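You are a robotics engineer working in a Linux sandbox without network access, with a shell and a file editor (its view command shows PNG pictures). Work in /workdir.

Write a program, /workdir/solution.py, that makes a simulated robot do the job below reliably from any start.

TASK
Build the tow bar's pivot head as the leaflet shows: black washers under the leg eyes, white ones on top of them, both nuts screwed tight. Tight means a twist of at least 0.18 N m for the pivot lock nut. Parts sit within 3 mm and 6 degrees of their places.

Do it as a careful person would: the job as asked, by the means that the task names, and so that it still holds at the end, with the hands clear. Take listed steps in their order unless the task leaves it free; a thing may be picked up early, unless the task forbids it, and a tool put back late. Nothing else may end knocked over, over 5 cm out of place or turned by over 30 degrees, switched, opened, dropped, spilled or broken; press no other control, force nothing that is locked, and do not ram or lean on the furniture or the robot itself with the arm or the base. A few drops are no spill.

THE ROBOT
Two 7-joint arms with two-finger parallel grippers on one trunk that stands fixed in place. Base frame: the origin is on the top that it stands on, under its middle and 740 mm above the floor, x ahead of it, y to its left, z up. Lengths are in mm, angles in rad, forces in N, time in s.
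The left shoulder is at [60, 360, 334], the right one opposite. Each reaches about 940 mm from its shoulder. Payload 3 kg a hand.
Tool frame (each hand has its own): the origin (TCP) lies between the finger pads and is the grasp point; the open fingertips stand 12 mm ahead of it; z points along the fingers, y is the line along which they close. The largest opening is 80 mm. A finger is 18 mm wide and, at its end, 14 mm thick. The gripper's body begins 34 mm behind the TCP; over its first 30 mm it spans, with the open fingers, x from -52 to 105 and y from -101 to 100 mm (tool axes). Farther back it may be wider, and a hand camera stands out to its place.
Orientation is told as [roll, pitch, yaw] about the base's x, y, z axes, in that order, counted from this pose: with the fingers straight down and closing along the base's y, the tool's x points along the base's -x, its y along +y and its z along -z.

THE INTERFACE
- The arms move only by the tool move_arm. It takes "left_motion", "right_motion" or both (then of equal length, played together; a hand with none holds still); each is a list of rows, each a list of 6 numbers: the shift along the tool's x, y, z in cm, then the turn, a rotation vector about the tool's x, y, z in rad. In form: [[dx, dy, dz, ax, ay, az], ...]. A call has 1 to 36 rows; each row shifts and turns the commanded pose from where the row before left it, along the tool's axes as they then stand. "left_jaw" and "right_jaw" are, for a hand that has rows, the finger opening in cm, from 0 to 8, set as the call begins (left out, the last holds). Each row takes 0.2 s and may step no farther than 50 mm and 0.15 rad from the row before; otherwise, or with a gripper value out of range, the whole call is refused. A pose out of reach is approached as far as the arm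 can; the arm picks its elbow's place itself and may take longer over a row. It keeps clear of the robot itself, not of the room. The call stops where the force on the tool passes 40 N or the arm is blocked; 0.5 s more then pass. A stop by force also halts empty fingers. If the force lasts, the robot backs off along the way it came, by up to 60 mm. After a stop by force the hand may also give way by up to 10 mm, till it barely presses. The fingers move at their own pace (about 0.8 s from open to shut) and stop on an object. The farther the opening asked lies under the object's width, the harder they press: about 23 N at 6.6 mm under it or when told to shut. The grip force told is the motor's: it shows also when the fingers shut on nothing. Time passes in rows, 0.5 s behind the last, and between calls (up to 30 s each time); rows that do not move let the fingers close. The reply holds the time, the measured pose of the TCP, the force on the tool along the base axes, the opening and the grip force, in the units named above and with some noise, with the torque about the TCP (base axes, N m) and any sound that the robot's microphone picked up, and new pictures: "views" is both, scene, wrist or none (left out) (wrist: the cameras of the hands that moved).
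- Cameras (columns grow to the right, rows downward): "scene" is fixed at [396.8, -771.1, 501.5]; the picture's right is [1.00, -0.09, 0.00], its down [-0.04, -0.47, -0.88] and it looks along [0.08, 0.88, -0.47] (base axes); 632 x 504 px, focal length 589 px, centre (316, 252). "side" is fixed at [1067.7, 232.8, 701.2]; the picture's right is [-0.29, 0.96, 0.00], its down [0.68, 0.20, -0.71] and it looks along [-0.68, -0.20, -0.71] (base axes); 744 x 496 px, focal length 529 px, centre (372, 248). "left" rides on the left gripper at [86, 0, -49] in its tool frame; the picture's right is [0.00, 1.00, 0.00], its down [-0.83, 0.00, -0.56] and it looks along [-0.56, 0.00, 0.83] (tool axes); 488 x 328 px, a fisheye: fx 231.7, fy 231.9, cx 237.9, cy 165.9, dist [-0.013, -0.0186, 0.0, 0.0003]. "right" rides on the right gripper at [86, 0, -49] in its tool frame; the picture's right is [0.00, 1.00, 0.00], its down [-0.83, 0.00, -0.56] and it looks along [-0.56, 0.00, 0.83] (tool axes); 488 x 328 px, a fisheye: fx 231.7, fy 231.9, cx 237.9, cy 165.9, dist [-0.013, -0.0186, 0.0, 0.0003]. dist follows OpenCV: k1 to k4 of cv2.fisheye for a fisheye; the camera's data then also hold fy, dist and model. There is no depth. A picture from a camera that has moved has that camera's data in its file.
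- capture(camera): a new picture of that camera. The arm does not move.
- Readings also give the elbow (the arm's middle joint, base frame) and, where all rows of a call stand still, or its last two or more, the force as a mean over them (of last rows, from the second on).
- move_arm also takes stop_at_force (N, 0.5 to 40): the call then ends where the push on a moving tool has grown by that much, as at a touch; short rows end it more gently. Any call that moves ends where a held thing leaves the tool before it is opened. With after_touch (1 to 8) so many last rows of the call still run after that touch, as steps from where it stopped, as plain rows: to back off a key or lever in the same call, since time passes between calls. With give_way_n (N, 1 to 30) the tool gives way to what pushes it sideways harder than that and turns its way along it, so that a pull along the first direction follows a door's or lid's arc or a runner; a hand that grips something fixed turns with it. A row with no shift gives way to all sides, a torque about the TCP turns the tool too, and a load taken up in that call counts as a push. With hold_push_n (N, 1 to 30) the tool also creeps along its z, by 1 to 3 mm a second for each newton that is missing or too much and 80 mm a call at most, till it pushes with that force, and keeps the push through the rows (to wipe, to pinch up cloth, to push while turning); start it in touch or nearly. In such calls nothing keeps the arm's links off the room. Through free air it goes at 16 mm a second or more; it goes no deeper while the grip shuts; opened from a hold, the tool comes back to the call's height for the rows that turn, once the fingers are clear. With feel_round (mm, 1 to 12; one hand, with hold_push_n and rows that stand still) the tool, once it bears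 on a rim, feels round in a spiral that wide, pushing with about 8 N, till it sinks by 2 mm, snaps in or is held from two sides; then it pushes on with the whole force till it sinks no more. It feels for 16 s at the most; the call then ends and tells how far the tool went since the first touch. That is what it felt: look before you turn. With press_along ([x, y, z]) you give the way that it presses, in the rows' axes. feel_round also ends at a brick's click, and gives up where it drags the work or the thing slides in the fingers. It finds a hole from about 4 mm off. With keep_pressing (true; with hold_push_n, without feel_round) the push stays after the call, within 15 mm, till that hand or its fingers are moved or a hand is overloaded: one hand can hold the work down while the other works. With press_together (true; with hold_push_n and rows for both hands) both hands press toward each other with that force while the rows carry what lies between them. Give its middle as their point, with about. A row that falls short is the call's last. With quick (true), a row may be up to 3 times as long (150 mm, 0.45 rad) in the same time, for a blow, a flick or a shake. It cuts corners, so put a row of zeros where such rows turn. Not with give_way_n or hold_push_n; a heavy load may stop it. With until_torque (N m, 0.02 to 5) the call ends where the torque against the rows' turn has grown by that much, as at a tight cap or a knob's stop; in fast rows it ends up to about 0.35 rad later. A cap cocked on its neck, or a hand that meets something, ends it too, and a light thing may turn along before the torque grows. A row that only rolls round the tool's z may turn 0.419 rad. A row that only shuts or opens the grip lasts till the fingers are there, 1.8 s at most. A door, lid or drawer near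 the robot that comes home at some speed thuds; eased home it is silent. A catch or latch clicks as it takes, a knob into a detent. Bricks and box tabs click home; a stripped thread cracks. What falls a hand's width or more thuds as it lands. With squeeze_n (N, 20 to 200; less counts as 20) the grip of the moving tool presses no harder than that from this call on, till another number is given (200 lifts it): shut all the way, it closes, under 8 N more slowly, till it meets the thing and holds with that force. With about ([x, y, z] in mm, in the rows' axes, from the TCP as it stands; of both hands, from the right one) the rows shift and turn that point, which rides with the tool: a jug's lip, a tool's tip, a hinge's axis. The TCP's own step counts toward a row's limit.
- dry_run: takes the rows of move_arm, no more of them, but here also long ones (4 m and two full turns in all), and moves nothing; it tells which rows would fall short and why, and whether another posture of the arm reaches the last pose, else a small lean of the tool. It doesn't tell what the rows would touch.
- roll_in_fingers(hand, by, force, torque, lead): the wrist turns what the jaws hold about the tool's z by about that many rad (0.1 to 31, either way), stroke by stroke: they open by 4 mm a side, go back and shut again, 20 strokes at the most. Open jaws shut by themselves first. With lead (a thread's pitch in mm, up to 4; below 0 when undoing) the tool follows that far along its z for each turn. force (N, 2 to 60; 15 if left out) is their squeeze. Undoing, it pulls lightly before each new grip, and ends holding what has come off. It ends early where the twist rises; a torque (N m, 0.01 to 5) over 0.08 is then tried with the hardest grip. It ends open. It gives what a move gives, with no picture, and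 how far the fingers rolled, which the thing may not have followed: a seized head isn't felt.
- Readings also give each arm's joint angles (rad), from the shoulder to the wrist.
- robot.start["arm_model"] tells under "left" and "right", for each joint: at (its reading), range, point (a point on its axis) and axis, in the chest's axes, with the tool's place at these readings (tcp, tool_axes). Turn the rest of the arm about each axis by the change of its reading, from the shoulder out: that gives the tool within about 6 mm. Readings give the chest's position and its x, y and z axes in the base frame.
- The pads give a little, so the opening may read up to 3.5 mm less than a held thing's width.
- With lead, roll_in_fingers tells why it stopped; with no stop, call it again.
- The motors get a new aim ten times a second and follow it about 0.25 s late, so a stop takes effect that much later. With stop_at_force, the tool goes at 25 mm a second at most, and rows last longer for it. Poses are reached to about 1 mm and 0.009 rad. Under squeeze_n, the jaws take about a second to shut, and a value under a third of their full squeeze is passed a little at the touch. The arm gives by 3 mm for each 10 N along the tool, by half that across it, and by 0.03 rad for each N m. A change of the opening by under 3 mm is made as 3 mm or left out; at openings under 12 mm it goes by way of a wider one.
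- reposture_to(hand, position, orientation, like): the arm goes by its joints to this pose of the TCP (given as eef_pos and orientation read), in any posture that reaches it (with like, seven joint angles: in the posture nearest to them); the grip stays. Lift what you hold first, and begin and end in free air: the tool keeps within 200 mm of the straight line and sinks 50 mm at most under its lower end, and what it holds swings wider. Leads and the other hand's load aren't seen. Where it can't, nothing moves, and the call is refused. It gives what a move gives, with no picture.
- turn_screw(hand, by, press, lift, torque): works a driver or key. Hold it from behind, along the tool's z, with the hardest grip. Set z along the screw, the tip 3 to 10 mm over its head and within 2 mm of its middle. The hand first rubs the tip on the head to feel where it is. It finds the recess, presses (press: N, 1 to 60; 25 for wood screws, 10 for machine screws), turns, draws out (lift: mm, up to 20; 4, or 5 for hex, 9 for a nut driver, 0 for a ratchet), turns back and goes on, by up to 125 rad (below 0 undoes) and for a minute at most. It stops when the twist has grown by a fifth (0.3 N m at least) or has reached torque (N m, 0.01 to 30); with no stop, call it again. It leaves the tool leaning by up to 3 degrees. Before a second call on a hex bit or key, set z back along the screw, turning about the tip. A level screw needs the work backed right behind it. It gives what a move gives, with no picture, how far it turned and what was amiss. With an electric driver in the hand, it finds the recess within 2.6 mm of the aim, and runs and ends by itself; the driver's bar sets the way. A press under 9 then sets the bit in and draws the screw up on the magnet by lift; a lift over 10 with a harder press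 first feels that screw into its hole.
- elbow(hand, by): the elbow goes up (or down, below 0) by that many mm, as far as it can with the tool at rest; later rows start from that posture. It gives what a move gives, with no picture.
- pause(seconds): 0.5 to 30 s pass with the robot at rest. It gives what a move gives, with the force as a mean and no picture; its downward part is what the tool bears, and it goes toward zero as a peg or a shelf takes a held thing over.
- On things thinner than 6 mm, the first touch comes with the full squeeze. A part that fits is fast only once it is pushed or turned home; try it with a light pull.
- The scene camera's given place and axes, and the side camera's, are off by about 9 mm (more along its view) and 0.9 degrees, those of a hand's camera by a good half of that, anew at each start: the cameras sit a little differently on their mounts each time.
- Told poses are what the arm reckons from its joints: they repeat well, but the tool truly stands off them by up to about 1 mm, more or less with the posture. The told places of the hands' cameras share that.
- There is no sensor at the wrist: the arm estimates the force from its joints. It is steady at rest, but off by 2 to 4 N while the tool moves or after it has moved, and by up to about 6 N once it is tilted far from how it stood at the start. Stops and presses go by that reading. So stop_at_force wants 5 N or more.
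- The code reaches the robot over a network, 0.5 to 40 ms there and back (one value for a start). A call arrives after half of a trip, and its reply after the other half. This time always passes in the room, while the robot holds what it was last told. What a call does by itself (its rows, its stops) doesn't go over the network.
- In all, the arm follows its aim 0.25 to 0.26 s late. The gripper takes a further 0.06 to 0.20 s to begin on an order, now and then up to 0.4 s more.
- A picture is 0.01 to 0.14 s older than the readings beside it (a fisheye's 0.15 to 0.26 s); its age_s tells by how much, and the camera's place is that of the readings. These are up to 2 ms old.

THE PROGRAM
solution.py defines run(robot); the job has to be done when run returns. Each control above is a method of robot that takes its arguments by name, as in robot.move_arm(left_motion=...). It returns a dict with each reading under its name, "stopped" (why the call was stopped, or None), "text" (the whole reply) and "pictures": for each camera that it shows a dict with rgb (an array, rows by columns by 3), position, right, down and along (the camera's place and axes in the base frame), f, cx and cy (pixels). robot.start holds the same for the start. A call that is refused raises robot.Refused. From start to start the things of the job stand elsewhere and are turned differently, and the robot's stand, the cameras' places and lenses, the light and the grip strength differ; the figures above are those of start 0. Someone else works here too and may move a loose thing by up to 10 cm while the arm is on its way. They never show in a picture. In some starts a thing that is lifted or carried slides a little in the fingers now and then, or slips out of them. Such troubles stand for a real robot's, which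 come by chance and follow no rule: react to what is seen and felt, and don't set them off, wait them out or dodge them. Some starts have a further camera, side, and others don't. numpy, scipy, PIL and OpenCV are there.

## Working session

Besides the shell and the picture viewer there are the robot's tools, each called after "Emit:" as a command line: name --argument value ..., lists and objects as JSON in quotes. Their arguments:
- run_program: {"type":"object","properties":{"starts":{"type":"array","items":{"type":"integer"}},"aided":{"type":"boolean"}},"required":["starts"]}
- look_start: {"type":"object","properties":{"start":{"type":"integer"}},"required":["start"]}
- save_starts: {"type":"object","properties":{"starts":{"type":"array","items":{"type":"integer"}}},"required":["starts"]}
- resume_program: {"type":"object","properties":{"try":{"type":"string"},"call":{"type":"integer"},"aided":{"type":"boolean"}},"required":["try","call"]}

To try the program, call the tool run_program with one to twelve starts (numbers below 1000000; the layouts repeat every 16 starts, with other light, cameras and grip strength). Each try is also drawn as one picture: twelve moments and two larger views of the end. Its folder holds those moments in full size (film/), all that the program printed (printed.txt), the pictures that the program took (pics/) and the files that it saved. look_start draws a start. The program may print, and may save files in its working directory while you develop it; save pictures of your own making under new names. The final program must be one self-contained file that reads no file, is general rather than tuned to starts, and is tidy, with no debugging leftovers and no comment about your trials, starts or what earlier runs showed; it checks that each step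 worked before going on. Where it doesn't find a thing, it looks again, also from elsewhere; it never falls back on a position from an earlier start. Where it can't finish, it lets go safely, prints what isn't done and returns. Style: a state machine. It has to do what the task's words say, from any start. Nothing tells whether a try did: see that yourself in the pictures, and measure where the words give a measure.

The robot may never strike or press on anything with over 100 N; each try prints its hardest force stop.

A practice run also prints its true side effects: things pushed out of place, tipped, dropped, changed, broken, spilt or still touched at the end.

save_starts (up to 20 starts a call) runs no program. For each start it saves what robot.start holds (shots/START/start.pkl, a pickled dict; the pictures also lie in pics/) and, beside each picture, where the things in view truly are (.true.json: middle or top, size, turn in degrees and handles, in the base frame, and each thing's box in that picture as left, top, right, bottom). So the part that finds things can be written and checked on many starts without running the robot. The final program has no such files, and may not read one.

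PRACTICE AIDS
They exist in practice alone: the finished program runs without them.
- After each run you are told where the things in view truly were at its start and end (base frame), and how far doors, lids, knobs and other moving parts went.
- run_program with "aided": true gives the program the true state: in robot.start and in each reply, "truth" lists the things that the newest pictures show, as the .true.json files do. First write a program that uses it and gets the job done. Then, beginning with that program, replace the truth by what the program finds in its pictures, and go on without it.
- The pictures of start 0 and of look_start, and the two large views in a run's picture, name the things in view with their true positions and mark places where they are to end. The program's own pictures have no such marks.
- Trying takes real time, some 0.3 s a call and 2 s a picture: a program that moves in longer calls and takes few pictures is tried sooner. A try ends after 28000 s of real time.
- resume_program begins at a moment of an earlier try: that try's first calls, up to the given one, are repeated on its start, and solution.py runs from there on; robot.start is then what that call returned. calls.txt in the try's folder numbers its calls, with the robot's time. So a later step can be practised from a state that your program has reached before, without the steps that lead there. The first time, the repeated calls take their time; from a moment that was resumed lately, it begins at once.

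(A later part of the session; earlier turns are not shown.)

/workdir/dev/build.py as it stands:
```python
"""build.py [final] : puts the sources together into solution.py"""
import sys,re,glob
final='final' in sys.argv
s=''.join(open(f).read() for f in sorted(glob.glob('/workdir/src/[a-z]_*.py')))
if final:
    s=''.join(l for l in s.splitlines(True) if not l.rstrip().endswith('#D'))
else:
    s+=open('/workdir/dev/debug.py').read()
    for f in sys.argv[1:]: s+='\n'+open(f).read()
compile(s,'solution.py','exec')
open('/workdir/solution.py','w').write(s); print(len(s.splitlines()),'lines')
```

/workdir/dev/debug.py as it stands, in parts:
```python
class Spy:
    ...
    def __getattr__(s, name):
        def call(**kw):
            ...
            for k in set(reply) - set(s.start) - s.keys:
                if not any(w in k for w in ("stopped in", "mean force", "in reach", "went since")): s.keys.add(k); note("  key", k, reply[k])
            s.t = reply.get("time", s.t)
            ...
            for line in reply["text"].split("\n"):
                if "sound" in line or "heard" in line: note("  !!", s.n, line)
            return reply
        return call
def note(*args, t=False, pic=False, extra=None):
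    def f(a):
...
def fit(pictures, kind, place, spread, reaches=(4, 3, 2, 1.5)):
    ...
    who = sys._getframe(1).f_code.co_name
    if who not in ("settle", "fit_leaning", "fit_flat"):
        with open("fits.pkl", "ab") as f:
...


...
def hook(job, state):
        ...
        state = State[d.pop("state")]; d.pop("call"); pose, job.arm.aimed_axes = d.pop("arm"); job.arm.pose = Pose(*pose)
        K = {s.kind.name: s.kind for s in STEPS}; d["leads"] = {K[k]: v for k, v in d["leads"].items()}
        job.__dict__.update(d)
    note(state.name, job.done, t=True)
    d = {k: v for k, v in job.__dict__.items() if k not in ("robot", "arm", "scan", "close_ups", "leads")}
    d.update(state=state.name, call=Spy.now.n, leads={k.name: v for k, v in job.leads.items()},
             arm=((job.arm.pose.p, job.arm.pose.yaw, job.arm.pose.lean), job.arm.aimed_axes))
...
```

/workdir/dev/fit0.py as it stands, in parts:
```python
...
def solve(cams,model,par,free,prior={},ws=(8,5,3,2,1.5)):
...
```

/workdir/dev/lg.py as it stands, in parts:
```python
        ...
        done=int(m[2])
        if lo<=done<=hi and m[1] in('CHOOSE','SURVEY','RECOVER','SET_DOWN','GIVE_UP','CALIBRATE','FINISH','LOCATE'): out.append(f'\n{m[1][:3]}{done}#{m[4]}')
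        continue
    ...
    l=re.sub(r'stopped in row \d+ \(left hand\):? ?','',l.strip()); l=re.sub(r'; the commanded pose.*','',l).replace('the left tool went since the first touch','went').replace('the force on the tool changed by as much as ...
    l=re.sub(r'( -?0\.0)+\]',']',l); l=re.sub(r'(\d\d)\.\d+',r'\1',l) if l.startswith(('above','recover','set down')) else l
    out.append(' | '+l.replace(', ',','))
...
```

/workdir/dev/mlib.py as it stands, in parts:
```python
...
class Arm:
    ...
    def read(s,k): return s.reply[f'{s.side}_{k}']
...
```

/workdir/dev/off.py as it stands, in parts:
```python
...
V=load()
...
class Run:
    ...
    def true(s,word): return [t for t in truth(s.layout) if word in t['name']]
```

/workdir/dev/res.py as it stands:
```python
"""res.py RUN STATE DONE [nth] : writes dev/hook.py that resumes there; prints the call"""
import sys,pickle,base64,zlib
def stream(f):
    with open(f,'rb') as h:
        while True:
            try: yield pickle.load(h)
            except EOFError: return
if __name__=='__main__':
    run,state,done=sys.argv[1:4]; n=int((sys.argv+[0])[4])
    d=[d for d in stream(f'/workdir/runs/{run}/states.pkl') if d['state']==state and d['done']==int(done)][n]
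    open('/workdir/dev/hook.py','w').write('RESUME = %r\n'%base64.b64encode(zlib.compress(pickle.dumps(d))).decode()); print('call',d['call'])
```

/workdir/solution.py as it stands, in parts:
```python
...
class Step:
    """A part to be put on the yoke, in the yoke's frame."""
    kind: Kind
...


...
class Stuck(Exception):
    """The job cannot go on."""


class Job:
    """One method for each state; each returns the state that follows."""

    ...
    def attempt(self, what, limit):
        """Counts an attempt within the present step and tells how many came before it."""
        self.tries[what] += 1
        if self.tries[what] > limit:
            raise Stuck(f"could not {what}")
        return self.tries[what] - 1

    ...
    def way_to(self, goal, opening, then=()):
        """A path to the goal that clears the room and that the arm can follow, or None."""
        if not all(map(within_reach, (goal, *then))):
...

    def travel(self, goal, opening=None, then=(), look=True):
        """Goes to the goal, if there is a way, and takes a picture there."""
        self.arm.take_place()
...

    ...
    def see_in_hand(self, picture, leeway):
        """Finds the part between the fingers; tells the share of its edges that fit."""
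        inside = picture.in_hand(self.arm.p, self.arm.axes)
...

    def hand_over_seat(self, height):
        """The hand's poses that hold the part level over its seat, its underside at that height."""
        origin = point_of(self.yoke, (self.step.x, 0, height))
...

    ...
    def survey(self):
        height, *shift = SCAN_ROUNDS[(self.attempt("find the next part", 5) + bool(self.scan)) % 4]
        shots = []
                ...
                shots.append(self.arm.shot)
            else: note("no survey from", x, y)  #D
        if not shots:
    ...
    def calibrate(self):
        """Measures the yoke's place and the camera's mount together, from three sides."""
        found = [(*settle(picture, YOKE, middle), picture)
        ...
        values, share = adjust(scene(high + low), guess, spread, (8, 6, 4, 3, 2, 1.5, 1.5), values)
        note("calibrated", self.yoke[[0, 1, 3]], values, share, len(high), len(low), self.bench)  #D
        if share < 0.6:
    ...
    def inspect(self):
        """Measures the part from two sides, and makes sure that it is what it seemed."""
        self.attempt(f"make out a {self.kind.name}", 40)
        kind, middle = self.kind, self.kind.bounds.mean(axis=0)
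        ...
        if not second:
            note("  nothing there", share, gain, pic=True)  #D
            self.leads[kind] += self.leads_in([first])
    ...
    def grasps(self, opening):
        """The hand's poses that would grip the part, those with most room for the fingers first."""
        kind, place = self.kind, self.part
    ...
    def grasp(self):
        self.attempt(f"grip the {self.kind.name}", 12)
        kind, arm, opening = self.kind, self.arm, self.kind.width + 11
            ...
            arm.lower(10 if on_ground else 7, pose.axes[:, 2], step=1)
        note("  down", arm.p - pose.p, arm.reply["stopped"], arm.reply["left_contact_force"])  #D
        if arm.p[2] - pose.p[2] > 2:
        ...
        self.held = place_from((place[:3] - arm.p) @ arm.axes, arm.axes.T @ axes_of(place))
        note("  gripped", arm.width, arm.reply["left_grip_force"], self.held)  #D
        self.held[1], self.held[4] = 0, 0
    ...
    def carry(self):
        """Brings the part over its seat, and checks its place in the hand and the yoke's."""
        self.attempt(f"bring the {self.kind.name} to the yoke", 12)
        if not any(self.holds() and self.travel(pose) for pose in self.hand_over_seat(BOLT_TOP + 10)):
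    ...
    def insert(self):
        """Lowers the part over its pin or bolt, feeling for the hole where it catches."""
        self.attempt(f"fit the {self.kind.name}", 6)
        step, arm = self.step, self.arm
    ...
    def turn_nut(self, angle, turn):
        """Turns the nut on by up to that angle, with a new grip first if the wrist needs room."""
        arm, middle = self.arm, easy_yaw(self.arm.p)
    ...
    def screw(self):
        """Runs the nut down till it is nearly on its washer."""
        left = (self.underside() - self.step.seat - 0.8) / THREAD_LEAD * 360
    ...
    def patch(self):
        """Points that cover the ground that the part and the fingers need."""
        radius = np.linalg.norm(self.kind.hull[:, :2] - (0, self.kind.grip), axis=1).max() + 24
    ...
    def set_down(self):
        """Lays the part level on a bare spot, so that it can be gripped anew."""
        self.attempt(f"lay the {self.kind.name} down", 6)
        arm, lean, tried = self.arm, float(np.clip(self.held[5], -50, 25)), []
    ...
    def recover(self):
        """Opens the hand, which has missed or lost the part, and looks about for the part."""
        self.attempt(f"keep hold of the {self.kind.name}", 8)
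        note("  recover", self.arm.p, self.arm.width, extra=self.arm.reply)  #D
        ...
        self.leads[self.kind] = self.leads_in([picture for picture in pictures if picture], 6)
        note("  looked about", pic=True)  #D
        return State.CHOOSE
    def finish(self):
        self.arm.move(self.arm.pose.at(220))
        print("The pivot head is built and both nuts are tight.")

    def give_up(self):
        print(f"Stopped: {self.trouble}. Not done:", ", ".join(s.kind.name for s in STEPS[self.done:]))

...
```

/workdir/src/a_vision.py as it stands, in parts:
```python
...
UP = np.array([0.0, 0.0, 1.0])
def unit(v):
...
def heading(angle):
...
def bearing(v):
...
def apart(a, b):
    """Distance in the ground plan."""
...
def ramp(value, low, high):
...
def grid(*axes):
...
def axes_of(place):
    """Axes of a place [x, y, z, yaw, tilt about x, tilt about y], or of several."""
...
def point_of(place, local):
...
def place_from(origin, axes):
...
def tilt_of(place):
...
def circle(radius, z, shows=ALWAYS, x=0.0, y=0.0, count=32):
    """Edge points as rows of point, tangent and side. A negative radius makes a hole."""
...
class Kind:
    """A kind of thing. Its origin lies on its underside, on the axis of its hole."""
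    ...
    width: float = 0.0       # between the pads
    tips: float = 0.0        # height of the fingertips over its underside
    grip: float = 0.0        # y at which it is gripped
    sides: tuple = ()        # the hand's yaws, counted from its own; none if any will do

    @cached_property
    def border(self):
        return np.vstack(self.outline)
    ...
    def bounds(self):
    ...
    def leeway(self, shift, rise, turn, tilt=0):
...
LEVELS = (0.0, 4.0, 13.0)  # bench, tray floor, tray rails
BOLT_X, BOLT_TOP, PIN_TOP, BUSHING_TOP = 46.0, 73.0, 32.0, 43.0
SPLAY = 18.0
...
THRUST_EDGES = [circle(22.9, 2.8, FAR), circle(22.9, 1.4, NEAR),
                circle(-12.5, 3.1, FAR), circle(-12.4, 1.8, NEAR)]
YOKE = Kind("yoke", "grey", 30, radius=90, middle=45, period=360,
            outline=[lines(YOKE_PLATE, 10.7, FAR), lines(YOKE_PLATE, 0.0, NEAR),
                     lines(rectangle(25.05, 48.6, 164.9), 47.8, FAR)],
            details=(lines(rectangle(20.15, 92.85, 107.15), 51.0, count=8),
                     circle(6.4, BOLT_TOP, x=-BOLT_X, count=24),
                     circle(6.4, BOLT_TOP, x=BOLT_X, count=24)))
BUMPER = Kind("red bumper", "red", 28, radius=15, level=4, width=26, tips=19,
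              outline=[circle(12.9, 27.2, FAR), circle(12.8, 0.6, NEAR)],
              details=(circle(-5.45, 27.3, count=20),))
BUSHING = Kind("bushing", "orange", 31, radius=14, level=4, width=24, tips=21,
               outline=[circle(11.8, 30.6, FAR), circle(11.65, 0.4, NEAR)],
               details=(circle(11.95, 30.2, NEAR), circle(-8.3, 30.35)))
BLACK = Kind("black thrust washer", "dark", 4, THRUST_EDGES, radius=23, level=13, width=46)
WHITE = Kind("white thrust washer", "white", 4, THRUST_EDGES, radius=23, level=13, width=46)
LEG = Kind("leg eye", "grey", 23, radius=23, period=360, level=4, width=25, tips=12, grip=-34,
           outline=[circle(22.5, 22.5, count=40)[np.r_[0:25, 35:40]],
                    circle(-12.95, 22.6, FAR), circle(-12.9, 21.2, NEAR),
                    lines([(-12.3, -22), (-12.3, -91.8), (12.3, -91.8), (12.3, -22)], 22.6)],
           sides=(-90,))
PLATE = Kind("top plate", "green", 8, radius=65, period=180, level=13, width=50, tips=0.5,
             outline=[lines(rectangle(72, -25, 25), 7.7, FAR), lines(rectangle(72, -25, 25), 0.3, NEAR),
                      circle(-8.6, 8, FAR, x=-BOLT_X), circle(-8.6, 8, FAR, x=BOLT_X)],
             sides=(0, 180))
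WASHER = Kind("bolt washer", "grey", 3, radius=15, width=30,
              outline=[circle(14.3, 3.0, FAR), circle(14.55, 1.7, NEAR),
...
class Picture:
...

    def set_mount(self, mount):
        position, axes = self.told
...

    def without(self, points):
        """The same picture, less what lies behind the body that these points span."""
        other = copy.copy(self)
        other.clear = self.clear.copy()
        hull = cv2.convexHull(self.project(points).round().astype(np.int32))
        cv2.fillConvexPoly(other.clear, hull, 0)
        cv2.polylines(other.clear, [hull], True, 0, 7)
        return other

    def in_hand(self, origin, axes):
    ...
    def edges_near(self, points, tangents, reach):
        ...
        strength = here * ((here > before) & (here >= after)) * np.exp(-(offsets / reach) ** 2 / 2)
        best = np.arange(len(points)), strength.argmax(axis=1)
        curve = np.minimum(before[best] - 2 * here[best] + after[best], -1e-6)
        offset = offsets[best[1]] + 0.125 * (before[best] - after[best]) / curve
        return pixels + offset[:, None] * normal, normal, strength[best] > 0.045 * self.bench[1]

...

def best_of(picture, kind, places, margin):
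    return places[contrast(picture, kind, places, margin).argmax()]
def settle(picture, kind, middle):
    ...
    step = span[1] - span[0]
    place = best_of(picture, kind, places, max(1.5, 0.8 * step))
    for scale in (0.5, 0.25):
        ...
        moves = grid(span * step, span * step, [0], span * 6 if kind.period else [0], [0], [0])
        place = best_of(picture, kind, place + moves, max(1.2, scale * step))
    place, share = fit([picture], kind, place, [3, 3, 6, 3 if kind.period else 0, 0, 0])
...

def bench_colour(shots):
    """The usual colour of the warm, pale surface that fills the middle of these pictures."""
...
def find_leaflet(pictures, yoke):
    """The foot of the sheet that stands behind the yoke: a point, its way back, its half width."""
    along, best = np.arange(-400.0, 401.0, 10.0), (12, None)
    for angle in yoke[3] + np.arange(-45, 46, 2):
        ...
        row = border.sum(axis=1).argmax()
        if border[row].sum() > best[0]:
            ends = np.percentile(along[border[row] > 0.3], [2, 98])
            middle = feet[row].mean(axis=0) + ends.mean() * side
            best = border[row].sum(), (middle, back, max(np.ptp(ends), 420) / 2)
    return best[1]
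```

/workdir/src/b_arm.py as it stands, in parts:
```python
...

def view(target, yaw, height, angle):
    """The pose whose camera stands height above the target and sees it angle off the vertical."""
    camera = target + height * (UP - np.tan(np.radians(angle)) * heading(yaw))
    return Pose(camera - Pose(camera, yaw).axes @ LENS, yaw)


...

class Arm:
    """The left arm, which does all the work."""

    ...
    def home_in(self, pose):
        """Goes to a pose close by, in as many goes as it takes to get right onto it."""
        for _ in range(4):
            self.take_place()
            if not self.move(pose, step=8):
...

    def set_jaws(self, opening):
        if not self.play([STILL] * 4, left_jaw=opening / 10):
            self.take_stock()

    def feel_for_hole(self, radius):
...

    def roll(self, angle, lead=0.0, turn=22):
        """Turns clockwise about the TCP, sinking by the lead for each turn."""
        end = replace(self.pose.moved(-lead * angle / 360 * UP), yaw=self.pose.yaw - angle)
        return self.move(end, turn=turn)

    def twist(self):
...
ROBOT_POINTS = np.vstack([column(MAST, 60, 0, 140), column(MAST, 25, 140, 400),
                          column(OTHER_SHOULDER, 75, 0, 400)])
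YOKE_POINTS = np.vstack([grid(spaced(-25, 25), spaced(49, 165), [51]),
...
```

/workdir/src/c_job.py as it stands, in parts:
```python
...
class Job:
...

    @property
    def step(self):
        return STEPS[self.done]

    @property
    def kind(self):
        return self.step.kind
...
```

```bash
cd /workdir; cp -r src tmp/src_v1; python3 - <<'EOF'
import re
p='src/a_vision.py'; s=open(p).read()
def sub(a,b):
    global s
    assert s.count(a)==1,(s.count(a),a); s=s.replace(a,b)
sub("""    tips: float = 0.0        # height of the fingertips over its underside
    grip: float = 0.0        # y at which it is gripped
""","""    tips: float = 0.0        # height of the fingertips over its underside, if nothing stops them
    grips: tuple = (0,)      # y at which it may be gripped, the best first
""")
sub("""    @cached_property
    def border(self):""","""    @property
    def thin(self):
        return self.height < 5

    @cached_property
    def border(self):""")
sub('radius=15, level=4, width=26, tips=19,','radius=15, level=4, width=24, tips=19,')
sub('BLACK = Kind("black thrust washer", "dark", 4, THRUST_EDGES, radius=23, level=13, width=46)','BLACK = Kind("black thrust washer", "dark", 4, THRUST_EDGES, radius=23, level=13, width=46, tips=-3.5)')
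sub('WHITE = Kind("white thrust washer", "white", 4, THRUST_EDGES, radius=23, level=13, width=46)','WHITE = Kind("white thrust washer", "white", 4, THRUST_EDGES, radius=23, level=13, width=46, tips=-2.2)')
sub('level=4, width=25, tips=12, grip=-34,','level=4, width=25, tips=14,')
sub('sides=(-90,))','grips=(-34, -47, -60), sides=(-90, 90))')
sub('radius=15, width=30,','radius=15, width=30, tips=-3,')
sub("""    def set_mount(self, mount):""","""    def set_mount(self, mount):""")
sub("""    def without(self, points):
        \"\"\"The same picture, less what lies behind the body that these points span.\"\"\"
        other = copy.copy(self)
        other.clear = self.clear.copy()
        hull = cv2.convexHull(self.project(points).round().astype(np.int32))
        cv2.fillConvexPoly(other.clear, hull, 0)
        cv2.polylines(other.clear, [hull], True, 0, 7)
        return other
""","""    def without(self, *bodies):
        \"\"\"The same picture, less what lies behind these bodies, each spanned by points.\"\"\"
        other = copy.copy(self)
        other.clear = self.clear.copy()
        for points in bodies:
            hull = cv2.convexHull(self.project(points).round().astype(np.int32))
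            cv2.fillConvexPoly(other.clear, hull, 0)
            cv2.polylines(other.clear, [hull], True, 0, 7)
        return other
""")
open(p,'w').write(s)
EOF
grep -n "fit_flat\|fit_leaning\|settle(\|def match\|def fit" src/a_vision.py
```

```text
349:def fit(pictures, kind, place, spread, reaches=(4, 3, 2, 1.5)):
372:def settle(picture, kind, middle):
395:def match(pictures, kind, place):
399:def fit_flat(pictures, kind, place):
409:def fit_leaning(pictures, kind, centre):
```

```bash
cd /workdir; cat > tmp/w3.py <<'EOF'
import sys; sys.path.insert(0,'/workdir/dev')
from off import *
disc=np.vstack([V.circle(r,3)[:,:3] for r in (4,8,12,16)])
for run in sorted(glob.glob('/workdir/runs/019*'))+glob.glob('/workdir/runs/015*'):
  try:
    R=Run(run.split('/')[-1])
  except Exception as e: continue
  pics=[R.pic(n) for n in range(1,11)]
  T=[np.array(t['centre']) for t in R.true('bolt washer')]; tr=[];fa=[]
  for pic in pics:
    for m in V.blobs(pic,V.WASHER,0,6):
        p,sh,g=V.settle(pic,V.WASHER,m)
        if sh*g<.03: continue
        b=V.seen([pic],'blue',p[:3]+disc); b=np.nanmean(b>0.8)
        (tr if min(V.apart(p,t) for t in T)<15 else fa).append((round(sh*g,2),round(float(b),2),int(p[0]),int(p[1])))
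  print(R.run,'true max blue',max(t[1] for t in tr),'false:',[f for f in sorted(fa,reverse=True) if f[1]<.04 and (f[3]-f[2])/2**.5<-70][:6], 'minblue nuts',min([f[1] for f in fa if f[0]>.2] or [9]))
EOF
python3 tmp/w3.py
```

```text
019_start17 true max blue 0.0 false: [(0.15, 0.0, 335, -214), (0.14, 0.0, -66, -194), (0.09, 0.0, 655, 95), (0.08, 0.0, 713, 154), (0.06, 0.0, 714, 121), (0.06, 0.0, 709, 126)] minblue nuts 0.05
019_start18 true max blue 0.0 false: [(0.06, 0.0, 713, 117), (0.06, 0.0, 707, 125), (0.06, 0.0, 654, 94), (0.06, 0.0, 654, 58), (0.06, 0.0, 648, 67), (0.06, 0.0, 233, -255)] minblue nuts 0.05
019_start19 true max blue 0.0 false: [(0.07, 0.0, 714, 154), (0.07, 0.0, 656, 95), (0.06, 0.0, 654, 59), (0.06, 0.0, 616, 146), (0.06, 0.0, 512, 0), (0.06, 0.0, 308, -185)] minblue nuts 0.09
019_start22 true max blue 0.0 false: [(0.07, 0.0, 714, 155), (0.07, 0.0, 655, 95), (0.06, 0.0, 714, 119), (0.06, 0.0, 709, 126), (0.06, 0.0, 655, 59), (0.05, 0.0, 669, 83)] minblue nuts 0.09
019_start23 true max blue 0.12 false: [(0.08, 0.0, 707, 127), (0.08, 0.0, 653, 61), (0.07, 0.0, 713, 118), (0.07, 0.0, 712, 155), (0.07, 0.0, 268, -155), (0.06, 0.0, 724, 146)] minblue nuts 0.04
019_start26 true max blue 0.0 false: [(0.07, 0.0, 674, 80), (0.07, 0.0, 627, 48), (0.06, 0.0, 686, 106), (0.06, 0.0, 675, 115), (0.06, 0.0, 610, 29), (0.06, 0.0, 196, -298)] minblue nuts 0.12
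019_start28 true max blue 0.0 false: [(0.31, 0.03, 758, 191), (0.08, 0.0, 650, 67), (0.07, 0.0, 709, 126), (0.07, 0.0, 655, 93), (0.07, 0.0, 654, 59), (0.06, 0.0, 714, 152)] minblue nuts 0.03
019_start30 true max blue 0.0 false: [(0.25, 0.02, 755, 190), (0.08, 0.0, 711, 152), (0.08, 0.0, 653, 94), (0.07, 0.0, 661, 205), (0.06, 0.0, 713, 118), (0.06, 0.0, 664, 84)] minblue nuts 0.02
```

```bash
cd /workdir; python3 - <<'EOF'
def edit(p,pairs):
    s=open(p).read()
    for a,b in pairs:
        assert s.count(a)==1,(p,s.count(a),a); s=s.replace(a,b)
    open(p,'w').write(s)
s=open('src/a_vision.py').read()
a=s.index('def settle('); b=s.index('def bench_colour(')
s=s[:a]+'''def settle(picture, kind, middle):
    """The place of a thing that lies flat about a blob's middle, and a score from 0 to 1."""
    span = np.linspace(-1, 1, 9) * min(0.8 * kind.radius, 28)
    yaws = np.arange(0, kind.period, 7.5) if kind.period else [0]
    places = grid(middle[0] + span, middle[1] + span, [middle[2]], yaws, [0], [0])
    places[:, :3] -= kind.middle * axes_of(places)[:, :, 1]
    step = span[1] - span[0]
    place = best_of(picture, kind, places, max(1.5, 0.8 * step))
    for scale in (0.5, 0.25):
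        span = np.arange(-2, 3) * scale
        moves = grid(span * step, span * step, [0], span * 6 if kind.period else [0], [0], [0])
        place = best_of(picture, kind, place + moves, max(1.2, scale * step))
    place, share = fit([picture], kind, place, kind.leeway(3, 6, 3))
    return place, share * float(contrast(picture, kind, place)[0])


def finds(pictures, kind, count):
    """Places, each with its score, at which the pictures may show a thing of that kind."""
    return [settle(picture, kind, middle)
            for picture in pictures for middle in blobs(picture, kind, kind.level, count)]


def best(results):
    """Of pairs of a place and a score, the one that scores highest."""
    return max(results, key=lambda result: result[1], default=(None, 0.0))


def assess(pictures, kind, place, spread, reaches=(4, 3, 2, 1.5)):
    """A fitted place and its quality, from 0 to 2: edges that fit plus contrast in colour."""
    place, share = fit(pictures, kind, place, spread, reaches)
    return place, share + float(np.mean([contrast(picture, kind, place) for picture in pictures]))


def fit_flat(pictures, kind, place):
    """Place and quality of a thing that lies flat, from where the first picture alone put it."""
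    sight = place[:3] + kind.height * UP - pictures[0].p
    guesses = (np.append(place[:3] + sight * (level - place[2]) / sight[2], place[3:])
               for level in (place[2], *LEVELS))
    return best(assess(pictures, kind, guess, kind.leeway(4, 6, 4), (5, 3, 2, 1.5)) for guess in guesses)


def crossing(pictures, points):
    """The point nearest to the lines of sight from each camera through its point."""
    across = [np.eye(3) - np.outer(d, d) for d in (unit(q - p.p) for p, q in zip(pictures, points))]
    return np.linalg.solve(sum(across) + 1e-4 * np.eye(3),
                           sum(a @ p.p for a, p in zip(across, pictures)) + 1e-4 * points[0])


def fit_leaning(pictures, kind, rough):
    """Place and quality of a ring that leans on something near a rough place."""
    middles = [min([rough[:3] + 25, *blobs(picture, kind, rough[2], 12)], key=lambda m: apart(m, rough))
               for picture in pictures]
    centre = crossing(pictures, np.array(middles) + kind.height * UP)
    tilts = [tilt * heading(way)[:2] for tilt in (15, 28, 41) for way in range(0, 360, 20)]
    span = np.arange(-4, 5, 2)
    places = np.array([[*(centre + shift), 0, *tilt]
                       for tilt in tilts for shift in grid(span, span, 1.5 * span[1:-1])])
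    places[:, :3] -= kind.height * axes_of(places)[:, :, 2]
    score = sum(contrast(picture, kind, places, 2.0) for picture in pictures).reshape(len(tilts), -1)
    guesses = places.reshape(len(tilts), -1, 6)[np.arange(len(tilts)), score.argmax(axis=1)]
    return best(assess(pictures, kind, guess, kind.leeway(3, 3, 0, 8))
                for guess in guesses[np.argsort(-score.max(axis=1))[:6]])


'''+s[b:]
open('src/a_vision.py','w').write(s)
edit('src/a_vision.py',[
("        best = np.arange(len(points)), strength.argmax(axis=1)\n        curve = np.minimum(before[best] - 2 * here[best] + after[best], -1e-6)\n        offset = offsets[best[1]] + 0.125 * (before[best] - after[best]) / curve\n        return pixels + offset[:, None] * normal, normal, strength[best] > 0.045 * self.bench[1]",
 "        peak = np.arange(len(points)), strength.argmax(axis=1)\n        curve = np.minimum(before[peak] - 2 * here[peak] + after[peak], -1e-6)\n        offset = offsets[peak[1]] + 0.125 * (before[peak] - after[peak]) / curve\n        return pixels + offset[:, None] * normal, normal, strength[peak] > 0.045 * self.bench[1]"),
("    along, best = np.arange(-400.0, 401.0, 10.0), (12, None)","    along, found = np.arange(-400.0, 401.0, 10.0), []"),
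("        if border[row].sum() > best[0]:","        if border[row].sum() > 12:"),
("            best = border[row].sum(), (middle, back, max(np.ptp(ends), 420) / 2)\n    return best[1]","            found.append(((middle, back, max(np.ptp(ends), 420) / 2), border[row].sum()))\n    return best(found)[0]"),
("def best_of(picture","def starkest(picture"),("    place = best_of(picture, kind, places,","    place = starkest(picture, kind, places,"),("place = best_of(picture, kind, place + moves","place = starkest(picture, kind, place + moves"),
])
edit('src/b_arm.py',[
('''def view(target, yaw, height, angle):
    """The pose whose camera stands height above the target and sees it angle off the vertical."""
    camera = target + height * (UP - np.tan(np.radians(angle)) * heading(yaw))
    return Pose(camera - Pose(camera, yaw).axes @ LENS, yaw)
''','''def view(target, yaw, height, angle, aside=0):
    """The pose whose camera stands height above the target and sees it angle off the vertical."""
    camera = target + height * (UP - np.tan(np.radians(angle)) * heading(yaw))
    return Pose(camera - Pose(camera, yaw + aside).axes @ LENS, yaw + aside)
'''),
('''class Arm:
''','''def grazes_mast(pose):
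    """Whether the forearm would have to swing round the mast."""
    line = np.linspace(SHOULDER, pose.p[:2], 30)
    return bool(np.linalg.norm(line - MAST, axis=1).min() < 100)


class Arm:
'''),
('''    def set_jaws(self, opening):
        if not self.play([STILL] * 4, left_jaw=opening / 10):
            self.take_stock()
''','''    def set_jaws(self, opening, gently=False):
        if not self.play([STILL] * 5, left_jaw=opening / 10, squeeze_n=20 if gently else 200):
            self.take_stock()
'''),
('''    def roll(self, angle, lead=0.0, turn=22):
        """Turns clockwise about the TCP, sinking by the lead for each turn."""
        end = replace(self.pose.moved(-lead * angle / 360 * UP), yaw=self.pose.yaw - angle)
        return self.move(end, turn=turn)
''','''    def roll(self, angle, lead=0.0, **controls):
        """Turns clockwise about the TCP, sinking by the lead for each turn; tells how far."""
        yaw = self.pose.yaw
        end = replace(self.pose.moved(-lead * angle / 360 * UP), yaw=yaw - angle)
        self.move(end, turn=22, **controls)
        return yaw - self.pose.yaw
'''),
("        for _ in range(4):\n            self.play([STILL])","        for _ in range(8):\n            self.play([STILL])"),
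("column(OTHER_SHOULDER, 75, 0, 400)","column(OTHER_SHOULDER, 80, 0, 400)"),
])
EOF
cat > src/c_job.py <<'EOF'


# ---------------------------------------------------------------------------------------------
# The job
# ---------------------------------------------------------------------------------------------

@dataclass(frozen=True)
class Step:
    """A part to be put on the yoke, in the yoke's frame."""
    kind: Kind
    x: float          # of its hole
    seat: float       # height of its underside once it is in place
    entry: float      # height of the pin, bolt or bushing that it has to fit over
    home: float       # once its underside is lower than this, it is well on
    yaw: float = 0.0


def pair(kind, seat, entry, home, splay=0.0):
    return [Step(kind, side * BOLT_X, seat, entry, home, side * splay) for side in (1, -1)]


LEG_STEPS = pair(LEG, 16, BUSHING_TOP, 21, SPLAY)
STEPS = [Step(BUMPER, 0, 12, PIN_TOP, 14),
         *pair(BUSHING, 12, BOLT_TOP, 14.5),
         *pair(BLACK, 12, BUSHING_TOP, 36),
         *LEG_STEPS,
         *pair(WHITE, 39, BUSHING_TOP, 46),
         Step(PLATE, 0, 43, BOLT_TOP, 46),
         *pair(WASHER, 51, BOLT_TOP, 56),
         *pair(NUT, 54, BOLT_TOP, 68)]

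# Camera places (x, y) and the hand's yaw that together cover the bench in front of the robot.
SCAN = [(525, 295, -45), (290, 130, -45), (120, -75, -45), (225, -190, -45), (420, 0, -45),
        (600, 200, -45), (330, -90, -135), (390, -305, -225), (580, -115, -225), (415, 5, -215)]
SCAN_ROUNDS = [(280, 0, 0), (215, 0, 0), (240, 50, 40), (190, 20, -60)]  # height and shift

LOWEST_TCP = BOLT_TOP - 31.5  # any lower, and the gripper's body would meet a bolt
CRAMPED = 180.0               # this near the idle arm's base, the hand cannot stand upright
THREAD_START, THREAD_LEAD = 66.2, 2.0
WRIST_SWING = 130
TIGHT = 0.18


class State(Enum):
    PREPARE = auto()
    SURVEY = auto()
    CALIBRATE = auto()
    CHOOSE = auto()
    INSPECT = auto()
    GRASP = auto()
    CARRY = auto()
    INSERT = auto()
    SCREW = auto()
    TIGHTEN = auto()
    RELEASE = auto()
    PRESS = auto()
    VERIFY = auto()
    STRAIGHTEN = auto()
    DRAG = auto()
    SET_DOWN = auto()
    RECOVER = auto()
    SEARCH = auto()
    LOCATE = auto()
    FINISH = auto()
    GIVE_UP = auto()


class Stuck(Exception):
    """The job cannot go on."""


class Job:
    """One method for each state; each returns the state that follows."""

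    def __init__(self, robot):
        self.robot, self.arm = robot, Arm(robot)
        self.mount, self.bench = np.zeros(6), None  # the camera's mount error, the bench's colour
        self.yoke, self.leaflet = None, None
        self.done, self.tries = 0, Counter()        # steps done, attempts within the present one
        self.scan, self.leads = [], {}              # the last survey, places where parts may lie
        self.emptied, self.ruled_out = [], []       # where parts were taken, or looked for in vain
        self.kind, self.part = STEPS[0].kind, None  # the part that is being fetched, its place
        self.close_ups, self.looks = [], 0
        self.held = None                            # the part's place in the hand
        self.felt_home = False
        self.flats = NUT.width                      # the jaws' opening on the nut's flats
        self.leg = None                             # the place of a leg that stands askew
        self.faults = []

    def run(self):
        state = State.PREPARE
        while state:
            state = hook(self, state)  #D
            try:
                state = getattr(self, state.name.lower())()
            except (Stuck, self.robot.Refused) as trouble:
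                self.faults.append(str(trouble))
                state = None if state is State.GIVE_UP else State.GIVE_UP

    # ----- what the states share -----

    @property
    def step(self):
        return STEPS[self.done]

    def attempt(self, what, limit):
        """Counts an attempt within the present step and tells how many came before it."""
        self.tries[what] += 1
        if self.tries[what] > limit:
            raise Stuck(f"could not {what}")
        return self.tries[what] - 1

    def seat_of(self, step):
        return np.array([*point_of(self.yoke, (step.x, 0, step.seat)), self.yoke[3] + step.yaw, 0, 0])

    def bodies(self, steps):
        return [point_of(self.seat_of(step), step.kind.hull) for step in steps]

    def obstacles(self):
        points = [ROBOT_POINTS, *(body[len(body) // 2::3] for body in self.bodies(STEPS[:self.done]))]
        if self.yoke is not None:
            points.append(point_of(self.yoke, YOKE_POINTS))
        if self.leaflet:
            points.append(leaflet_points(*self.leaflet))
        return np.vstack(points)

    def under_legs(self, point, margin):
        """Whether a point of the bench is within that margin of where the legs go."""
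        return np.hypot(*(np.vstack(self.bodies(LEG_STEPS))[:, :2] - point[:2]).T).min() < margin

    def on_bench(self, point):
        """Whether a point lies where the work is done: within reach and before the leaflet."""
        if self.leaflet and (point[:3] - self.leaflet[0]) @ self.leaflet[1] > -10:
            return False
        return apart(point, SHOULDER) < REACH + 30 and apart(point, OTHER_SHOULDER) > 85

    def holds(self):
        return -3.5 < self.arm.width - self.kind.width < 2.5

    def underside(self):
        return self.arm.p[2] + self.arm.axes[2] @ self.held[:3]

    def picture(self):
        """The last picture, less what the part in the hand hides."""
        picture = Picture(self.arm.shot, self.mount, self.bench)
        if self.held is None:
            return picture
        return picture.without(self.arm.p + point_of(self.held, self.kind.hull) @ self.arm.axes.T)

    def loose_in(self, picture):
        """The same picture, less the parts that are on the yoke by now."""
        return picture.without(*self.bodies(STEPS[:self.done]))

    def way_to(self, goal, opening, then=()):
        """A path to the goal that clears the room and that the arm can follow, or None."""
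        if not all(map(within_reach, (goal, *then))):
            return None
        here, room, boxes = self.arm.pose, self.obstacles(), hand_boxes(opening)
        if min(clearance(pose, boxes, room) for pose in (goal, *then)) < 3:
            return None
        lowest = 65
        if self.held is not None:
            load = point_of(self.held, self.kind.hull)
            boxes = np.vstack([boxes, [[load.min(axis=0), load.max(axis=0)]]])
            lowest = max(lowest, 50 - load[:, 2].min())
        heights = sorted({max(here.p[2], goal.p[2], z) for z in (lowest, lowest + 45, 200)})
        ways = [[here.at(z), goal.at(z)] for z in heights]
        if self.yoke is not None:
            hub, middle = point_of(self.yoke, (0, 0, heights[-1])), easy_yaw(self.yoke)
            turn = [Pose(hub, np.clip(end.yaw, middle - 145, middle + 145), end.lean)
                    for end in (here, goal)]
            ways.append([here.at(hub[2]), *turn, goal.at(hub[2])])
        least = min(7, *(clearance(pose, boxes, room) - 1 for pose in (here, goal)))
        for way in ways:
            if (all(clearance(pose, boxes, room) > max(least, 1) for pose in between(way, 15, 8))
                    and self.arm.can_go([*way, goal, *then])):
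                return [*way, goal]
        return None

    def travel(self, goal, opening=None, then=(), look=True):
        """Goes to the goal, if there is a way, and takes a picture there."""
        if self.held is not None and not self.holds():
            return False
        self.arm.take_place()
        way = self.way_to(goal, opening or self.arm.width, then)
        jaws = {"left_jaw": opening / 10} if opening else {}
        pace = 40 if self.held is None else 25
        return bool(way) and self.arm.move(*way, look=look, step=pace, **jaws)

    def look_at(self, target, height, angles, yaw=None, unlike=None):
        """A picture of the target from the first side and angle that the hand can take up."""
        yaw = self.arm.pose.yaw if yaw is None else yaw
        turns = (0, -30, 30, -60, 60, -90, 90, -120, 120, -150, 150, 180)
        poses = [wound(view(target, yaw + turn, height, angle, aside))
                 for aside, angle, turn in product((0, 35, -35), angles, turns)]
        for pose in sorted(poses, key=grazes_mast):
            sight = unit(pose.p + pose.axes @ LENS - target)
            if unlike and sight @ unit(unlike.p - target) > np.cos(np.radians(18)):
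                continue
            if self.travel(pose):
                return self.picture()
        return None

    def look_twice(self, target, height, angles, yaw=None):
        """Pictures of the target from up to two directions."""
        first = self.look_at(target, height, angles, yaw)
        second = first and self.look_at(target, height, angles[::-1], unlike=first)
        return [picture for picture in (first, second) if picture]

    def leads_for(self, kind):
        """The places, each with a score, at which a part of that kind may still lie."""
        if kind not in self.leads:
            self.leads[kind] = []
            self.add_leads(kind, self.scan, 0.03, self.emptied)
        return self.leads[kind]

    def add_leads(self, kind, pictures, least, barred=()):
        self.leads_for(kind).extend(
            (place, score) for place, score in finds(pictures, kind, 5)
            if score > least and self.on_bench(place) and all(apart(place, at) > 22 for at in barred))

    def drop_leads(self, place):
        self.leads[self.kind] = [lead for lead in self.leads_for(self.kind) if apart(lead[0], place) > 22]

    def rule_out(self, *places):
        for place in places:
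            self.ruled_out.append(place)
            self.drop_leads(place)
        return State.CHOOSE

    def follow_yoke(self, pictures):
        """Corrects the yoke's place by these pictures; tells whether they show it there."""
        yoke, share = fit(pictures, YOKE, self.yoke, YOKE.leeway(1.5, 0, 0.6))
        note("  yoke", (yoke - self.yoke)[[0, 1, 3]], share, pic=True)  #D
        if share > 0.35:
            self.yoke = yoke
        return share > 0.35

    def let_go(self):
        self.arm.set_jaws(max(self.kind.width + 11, self.arm.width))
        self.held = None

    # ----- finding the yoke -----

    def prepare(self):
        self.arm.park_other()
        self.arm.set_jaws(60)
        return State.SURVEY

    def survey(self):
        """Takes pictures all over the bench, each round from other places."""
        earlier = self.attempt("find the next part", 6) + (self.done > 0)
        height, *shift = SCAN_ROUNDS[earlier % len(SCAN_ROUNDS)]
        shots = []
        for x, y, yaw in SCAN:
            if self.travel(view(np.array([x + shift[0], y + shift[1], 0.0]), yaw, height, 0)):
                shots.append(self.arm.shot)
            else: note("no survey from", x, y)  #D
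        if not shots:
            return State.SURVEY
        if self.bench is None:
            self.bench = bench_colour(shots)
        self.scan = [self.loose_in(Picture(shot, self.mount, self.bench)) for shot in shots]
        self.leads, self.emptied, self.ruled_out = {}, [], []
        return State.CALIBRATE if self.yoke is None else State.CHOOSE

    def calibrate(self):
        """Measures the yoke's place and the camera's mount together, from three sides."""
        rough, score = best(finds(self.scan, YOKE, 1))
        if score < 0.15:
            return State.SURVEY
        self.yoke = rough * (1, 1, 0, 1, 0, 0)
        self.leaflet = find_leaflet(self.scan, self.yoke)
        target = point_of(self.yoke, (0, 40, 30))
        sides = [[self.look_at(target, height, [angle], self.yoke[3] + turn) for height, angle in views]
                 for turn, views in ((-180, ((200, 22), (135, 30))), (-90, ((200, 38), (140, 28))),
                                     (0, ((200, 22), (135, 30))))]
        high, low = ([picture for picture in row if picture] for row in zip(*sides))
        far = [p for p in self.scan if apart(p.p, target) < 260 and p.shows(p.project(target))]

        def scene(pictures):
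            return lambda at: [(p.with_mount(at[6:]), YOKE.edges, at[:6]) for p in pictures]

        guess, spread = np.append(self.yoke, self.mount), [10, 10, 0, 3, 0, 0, 6, 6, 6, 0.6, 0.6, 0.6]
        values = adjust(scene(far + high), guess, spread, (14, 14, 14, 10, 8, 6))[0]
        values, share = adjust(scene(far + high + low), guess, spread, (8, 6, 4, 3, 2, 1.5, 1.5), values)
        note("calibrated", self.yoke[[0, 1, 3]], values, share, len(high), len(low), self.bench)  #D
        if share < 0.6:
            self.yoke = None
            return State.SURVEY
        self.yoke, self.mount = values[:6], values[6:]
        self.scan = [picture.with_mount(self.mount) for picture in self.scan + high]
        self.leaflet = find_leaflet(self.scan, self.yoke) or self.leaflet
        note("leaflet", *(self.leaflet or ()))  #D
        return State.CHOOSE

    # ----- fetching a part -----

    def choose(self):
        """Picks the likeliest place of the next part, or of a washer that the legs would cover."""
        if self.done == len(STEPS):
            return State.FINISH
        self.looks = 0
        if self.step == LEG_STEPS[0]:
            self.part, score = best(lead for lead in self.leads_for(WASHER) if self.under_legs(lead[0], 40))
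            if score > 0.15:
                self.kind = WASHER
                return State.INSPECT
        self.kind = self.step.kind
        self.part, score = best(self.leads_for(self.kind))
        note(self.kind.name, [(round(s, 2), *p[:2].round().astype(int).tolist()) for p, s in sorted(self.leads[self.kind], key=lambda l: -l[1])[:3]])  #D
        if self.part is None or score < 0.12 and (self.emptied or len(self.ruled_out) > 10):
            return State.SURVEY
        return State.INSPECT

    def inspect(self):
        """Measures the part from two sides, and makes sure that it is what it seemed."""
        self.attempt(f"make out a {self.kind.name}", 70)
        kind, middle = self.kind, self.kind.bounds.mean(axis=0)
        yaw = self.arm.pose.yaw + 90 * self.looks
        self.looks += 1
        first = self.look_at(point_of(self.part, middle), 160, (22, 32, 42), yaw)
        if not first:
            return self.rule_out(self.part)
        first = self.loose_in(first)
        near = [m for m in blobs(first, kind, self.part[2], 12) if apart(m, self.part) < 25]
        rough, score = best(settle(first, kind, m) for m in [self.part[:3], *near])
        second = score > 0.04 and self.look_at(point_of(rough, middle), 115, (42, 20, 48), unlike=first)
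        if not second:
            note("  nothing there", score, pic=True)  #D
            self.add_leads(kind, [first], 0.12, self.ruled_out)
            return self.rule_out(self.part)
        self.close_ups = [first, self.loose_in(second)]
        place, quality = self.measure(rough)
        if quality > 1.05:
            self.drop_leads(self.part)
            self.part = place
            self.leads_for(kind).append((place, 1.0))
            return State.GRASP
        if quality > 0.6 and self.looks < 3 + (quality > 0.9):
            self.part = rough
            return State.INSPECT
        self.add_leads(kind, self.close_ups, 0.12, self.ruled_out)
        return self.rule_out(self.part, rough)

    def measure(self, rough):
        """The part's place by the close-ups, and the quality of the fit."""
        kind, pictures = self.kind, self.close_ups
        place, quality = fit_flat(pictures, kind, rough)
        note("  flat", place, quality, pic=True)  #D
        if kind.thin:
            leaning, merit = fit_leaning(pictures, kind, rough)
            note("  leaning", leaning, merit)  #D
            if merit > quality + 0.1 and tilt_of(leaning) > 8:
                return leaning, merit
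        level = min(LEVELS, key=lambda z: abs(z - place[2]))
        if abs(level - place[2]) < 2.5:
            place[2] = level
            place = fit(pictures, kind, place, kind.leeway(3, 0, 3))[0]
        return place, quality * (0 <= place[2] < 60)

    def grasps(self, opening):
        """The hand's poses that would grip the part, those with most room for the fingers first."""
        kind, place = self.kind, self.part
        feet = [point_of(place, (0, grip, kind.tips)) for grip in kind.grips]
        yaws = np.array(kind.sides or range(0, 360, 15), float)
        yaws += flats_of_nut(self.close_ups, place) if kind is NUT else place[3]
        if tilt_of(place) > 8:
            downhill = bearing(axes_of(place)[:, 2])
            drop = kind.width / 2 * np.sin(np.radians(tilt_of(place)))
            feet = [place[:3] + 6 * heading(downhill) - min(4, drop - 1) * UP]
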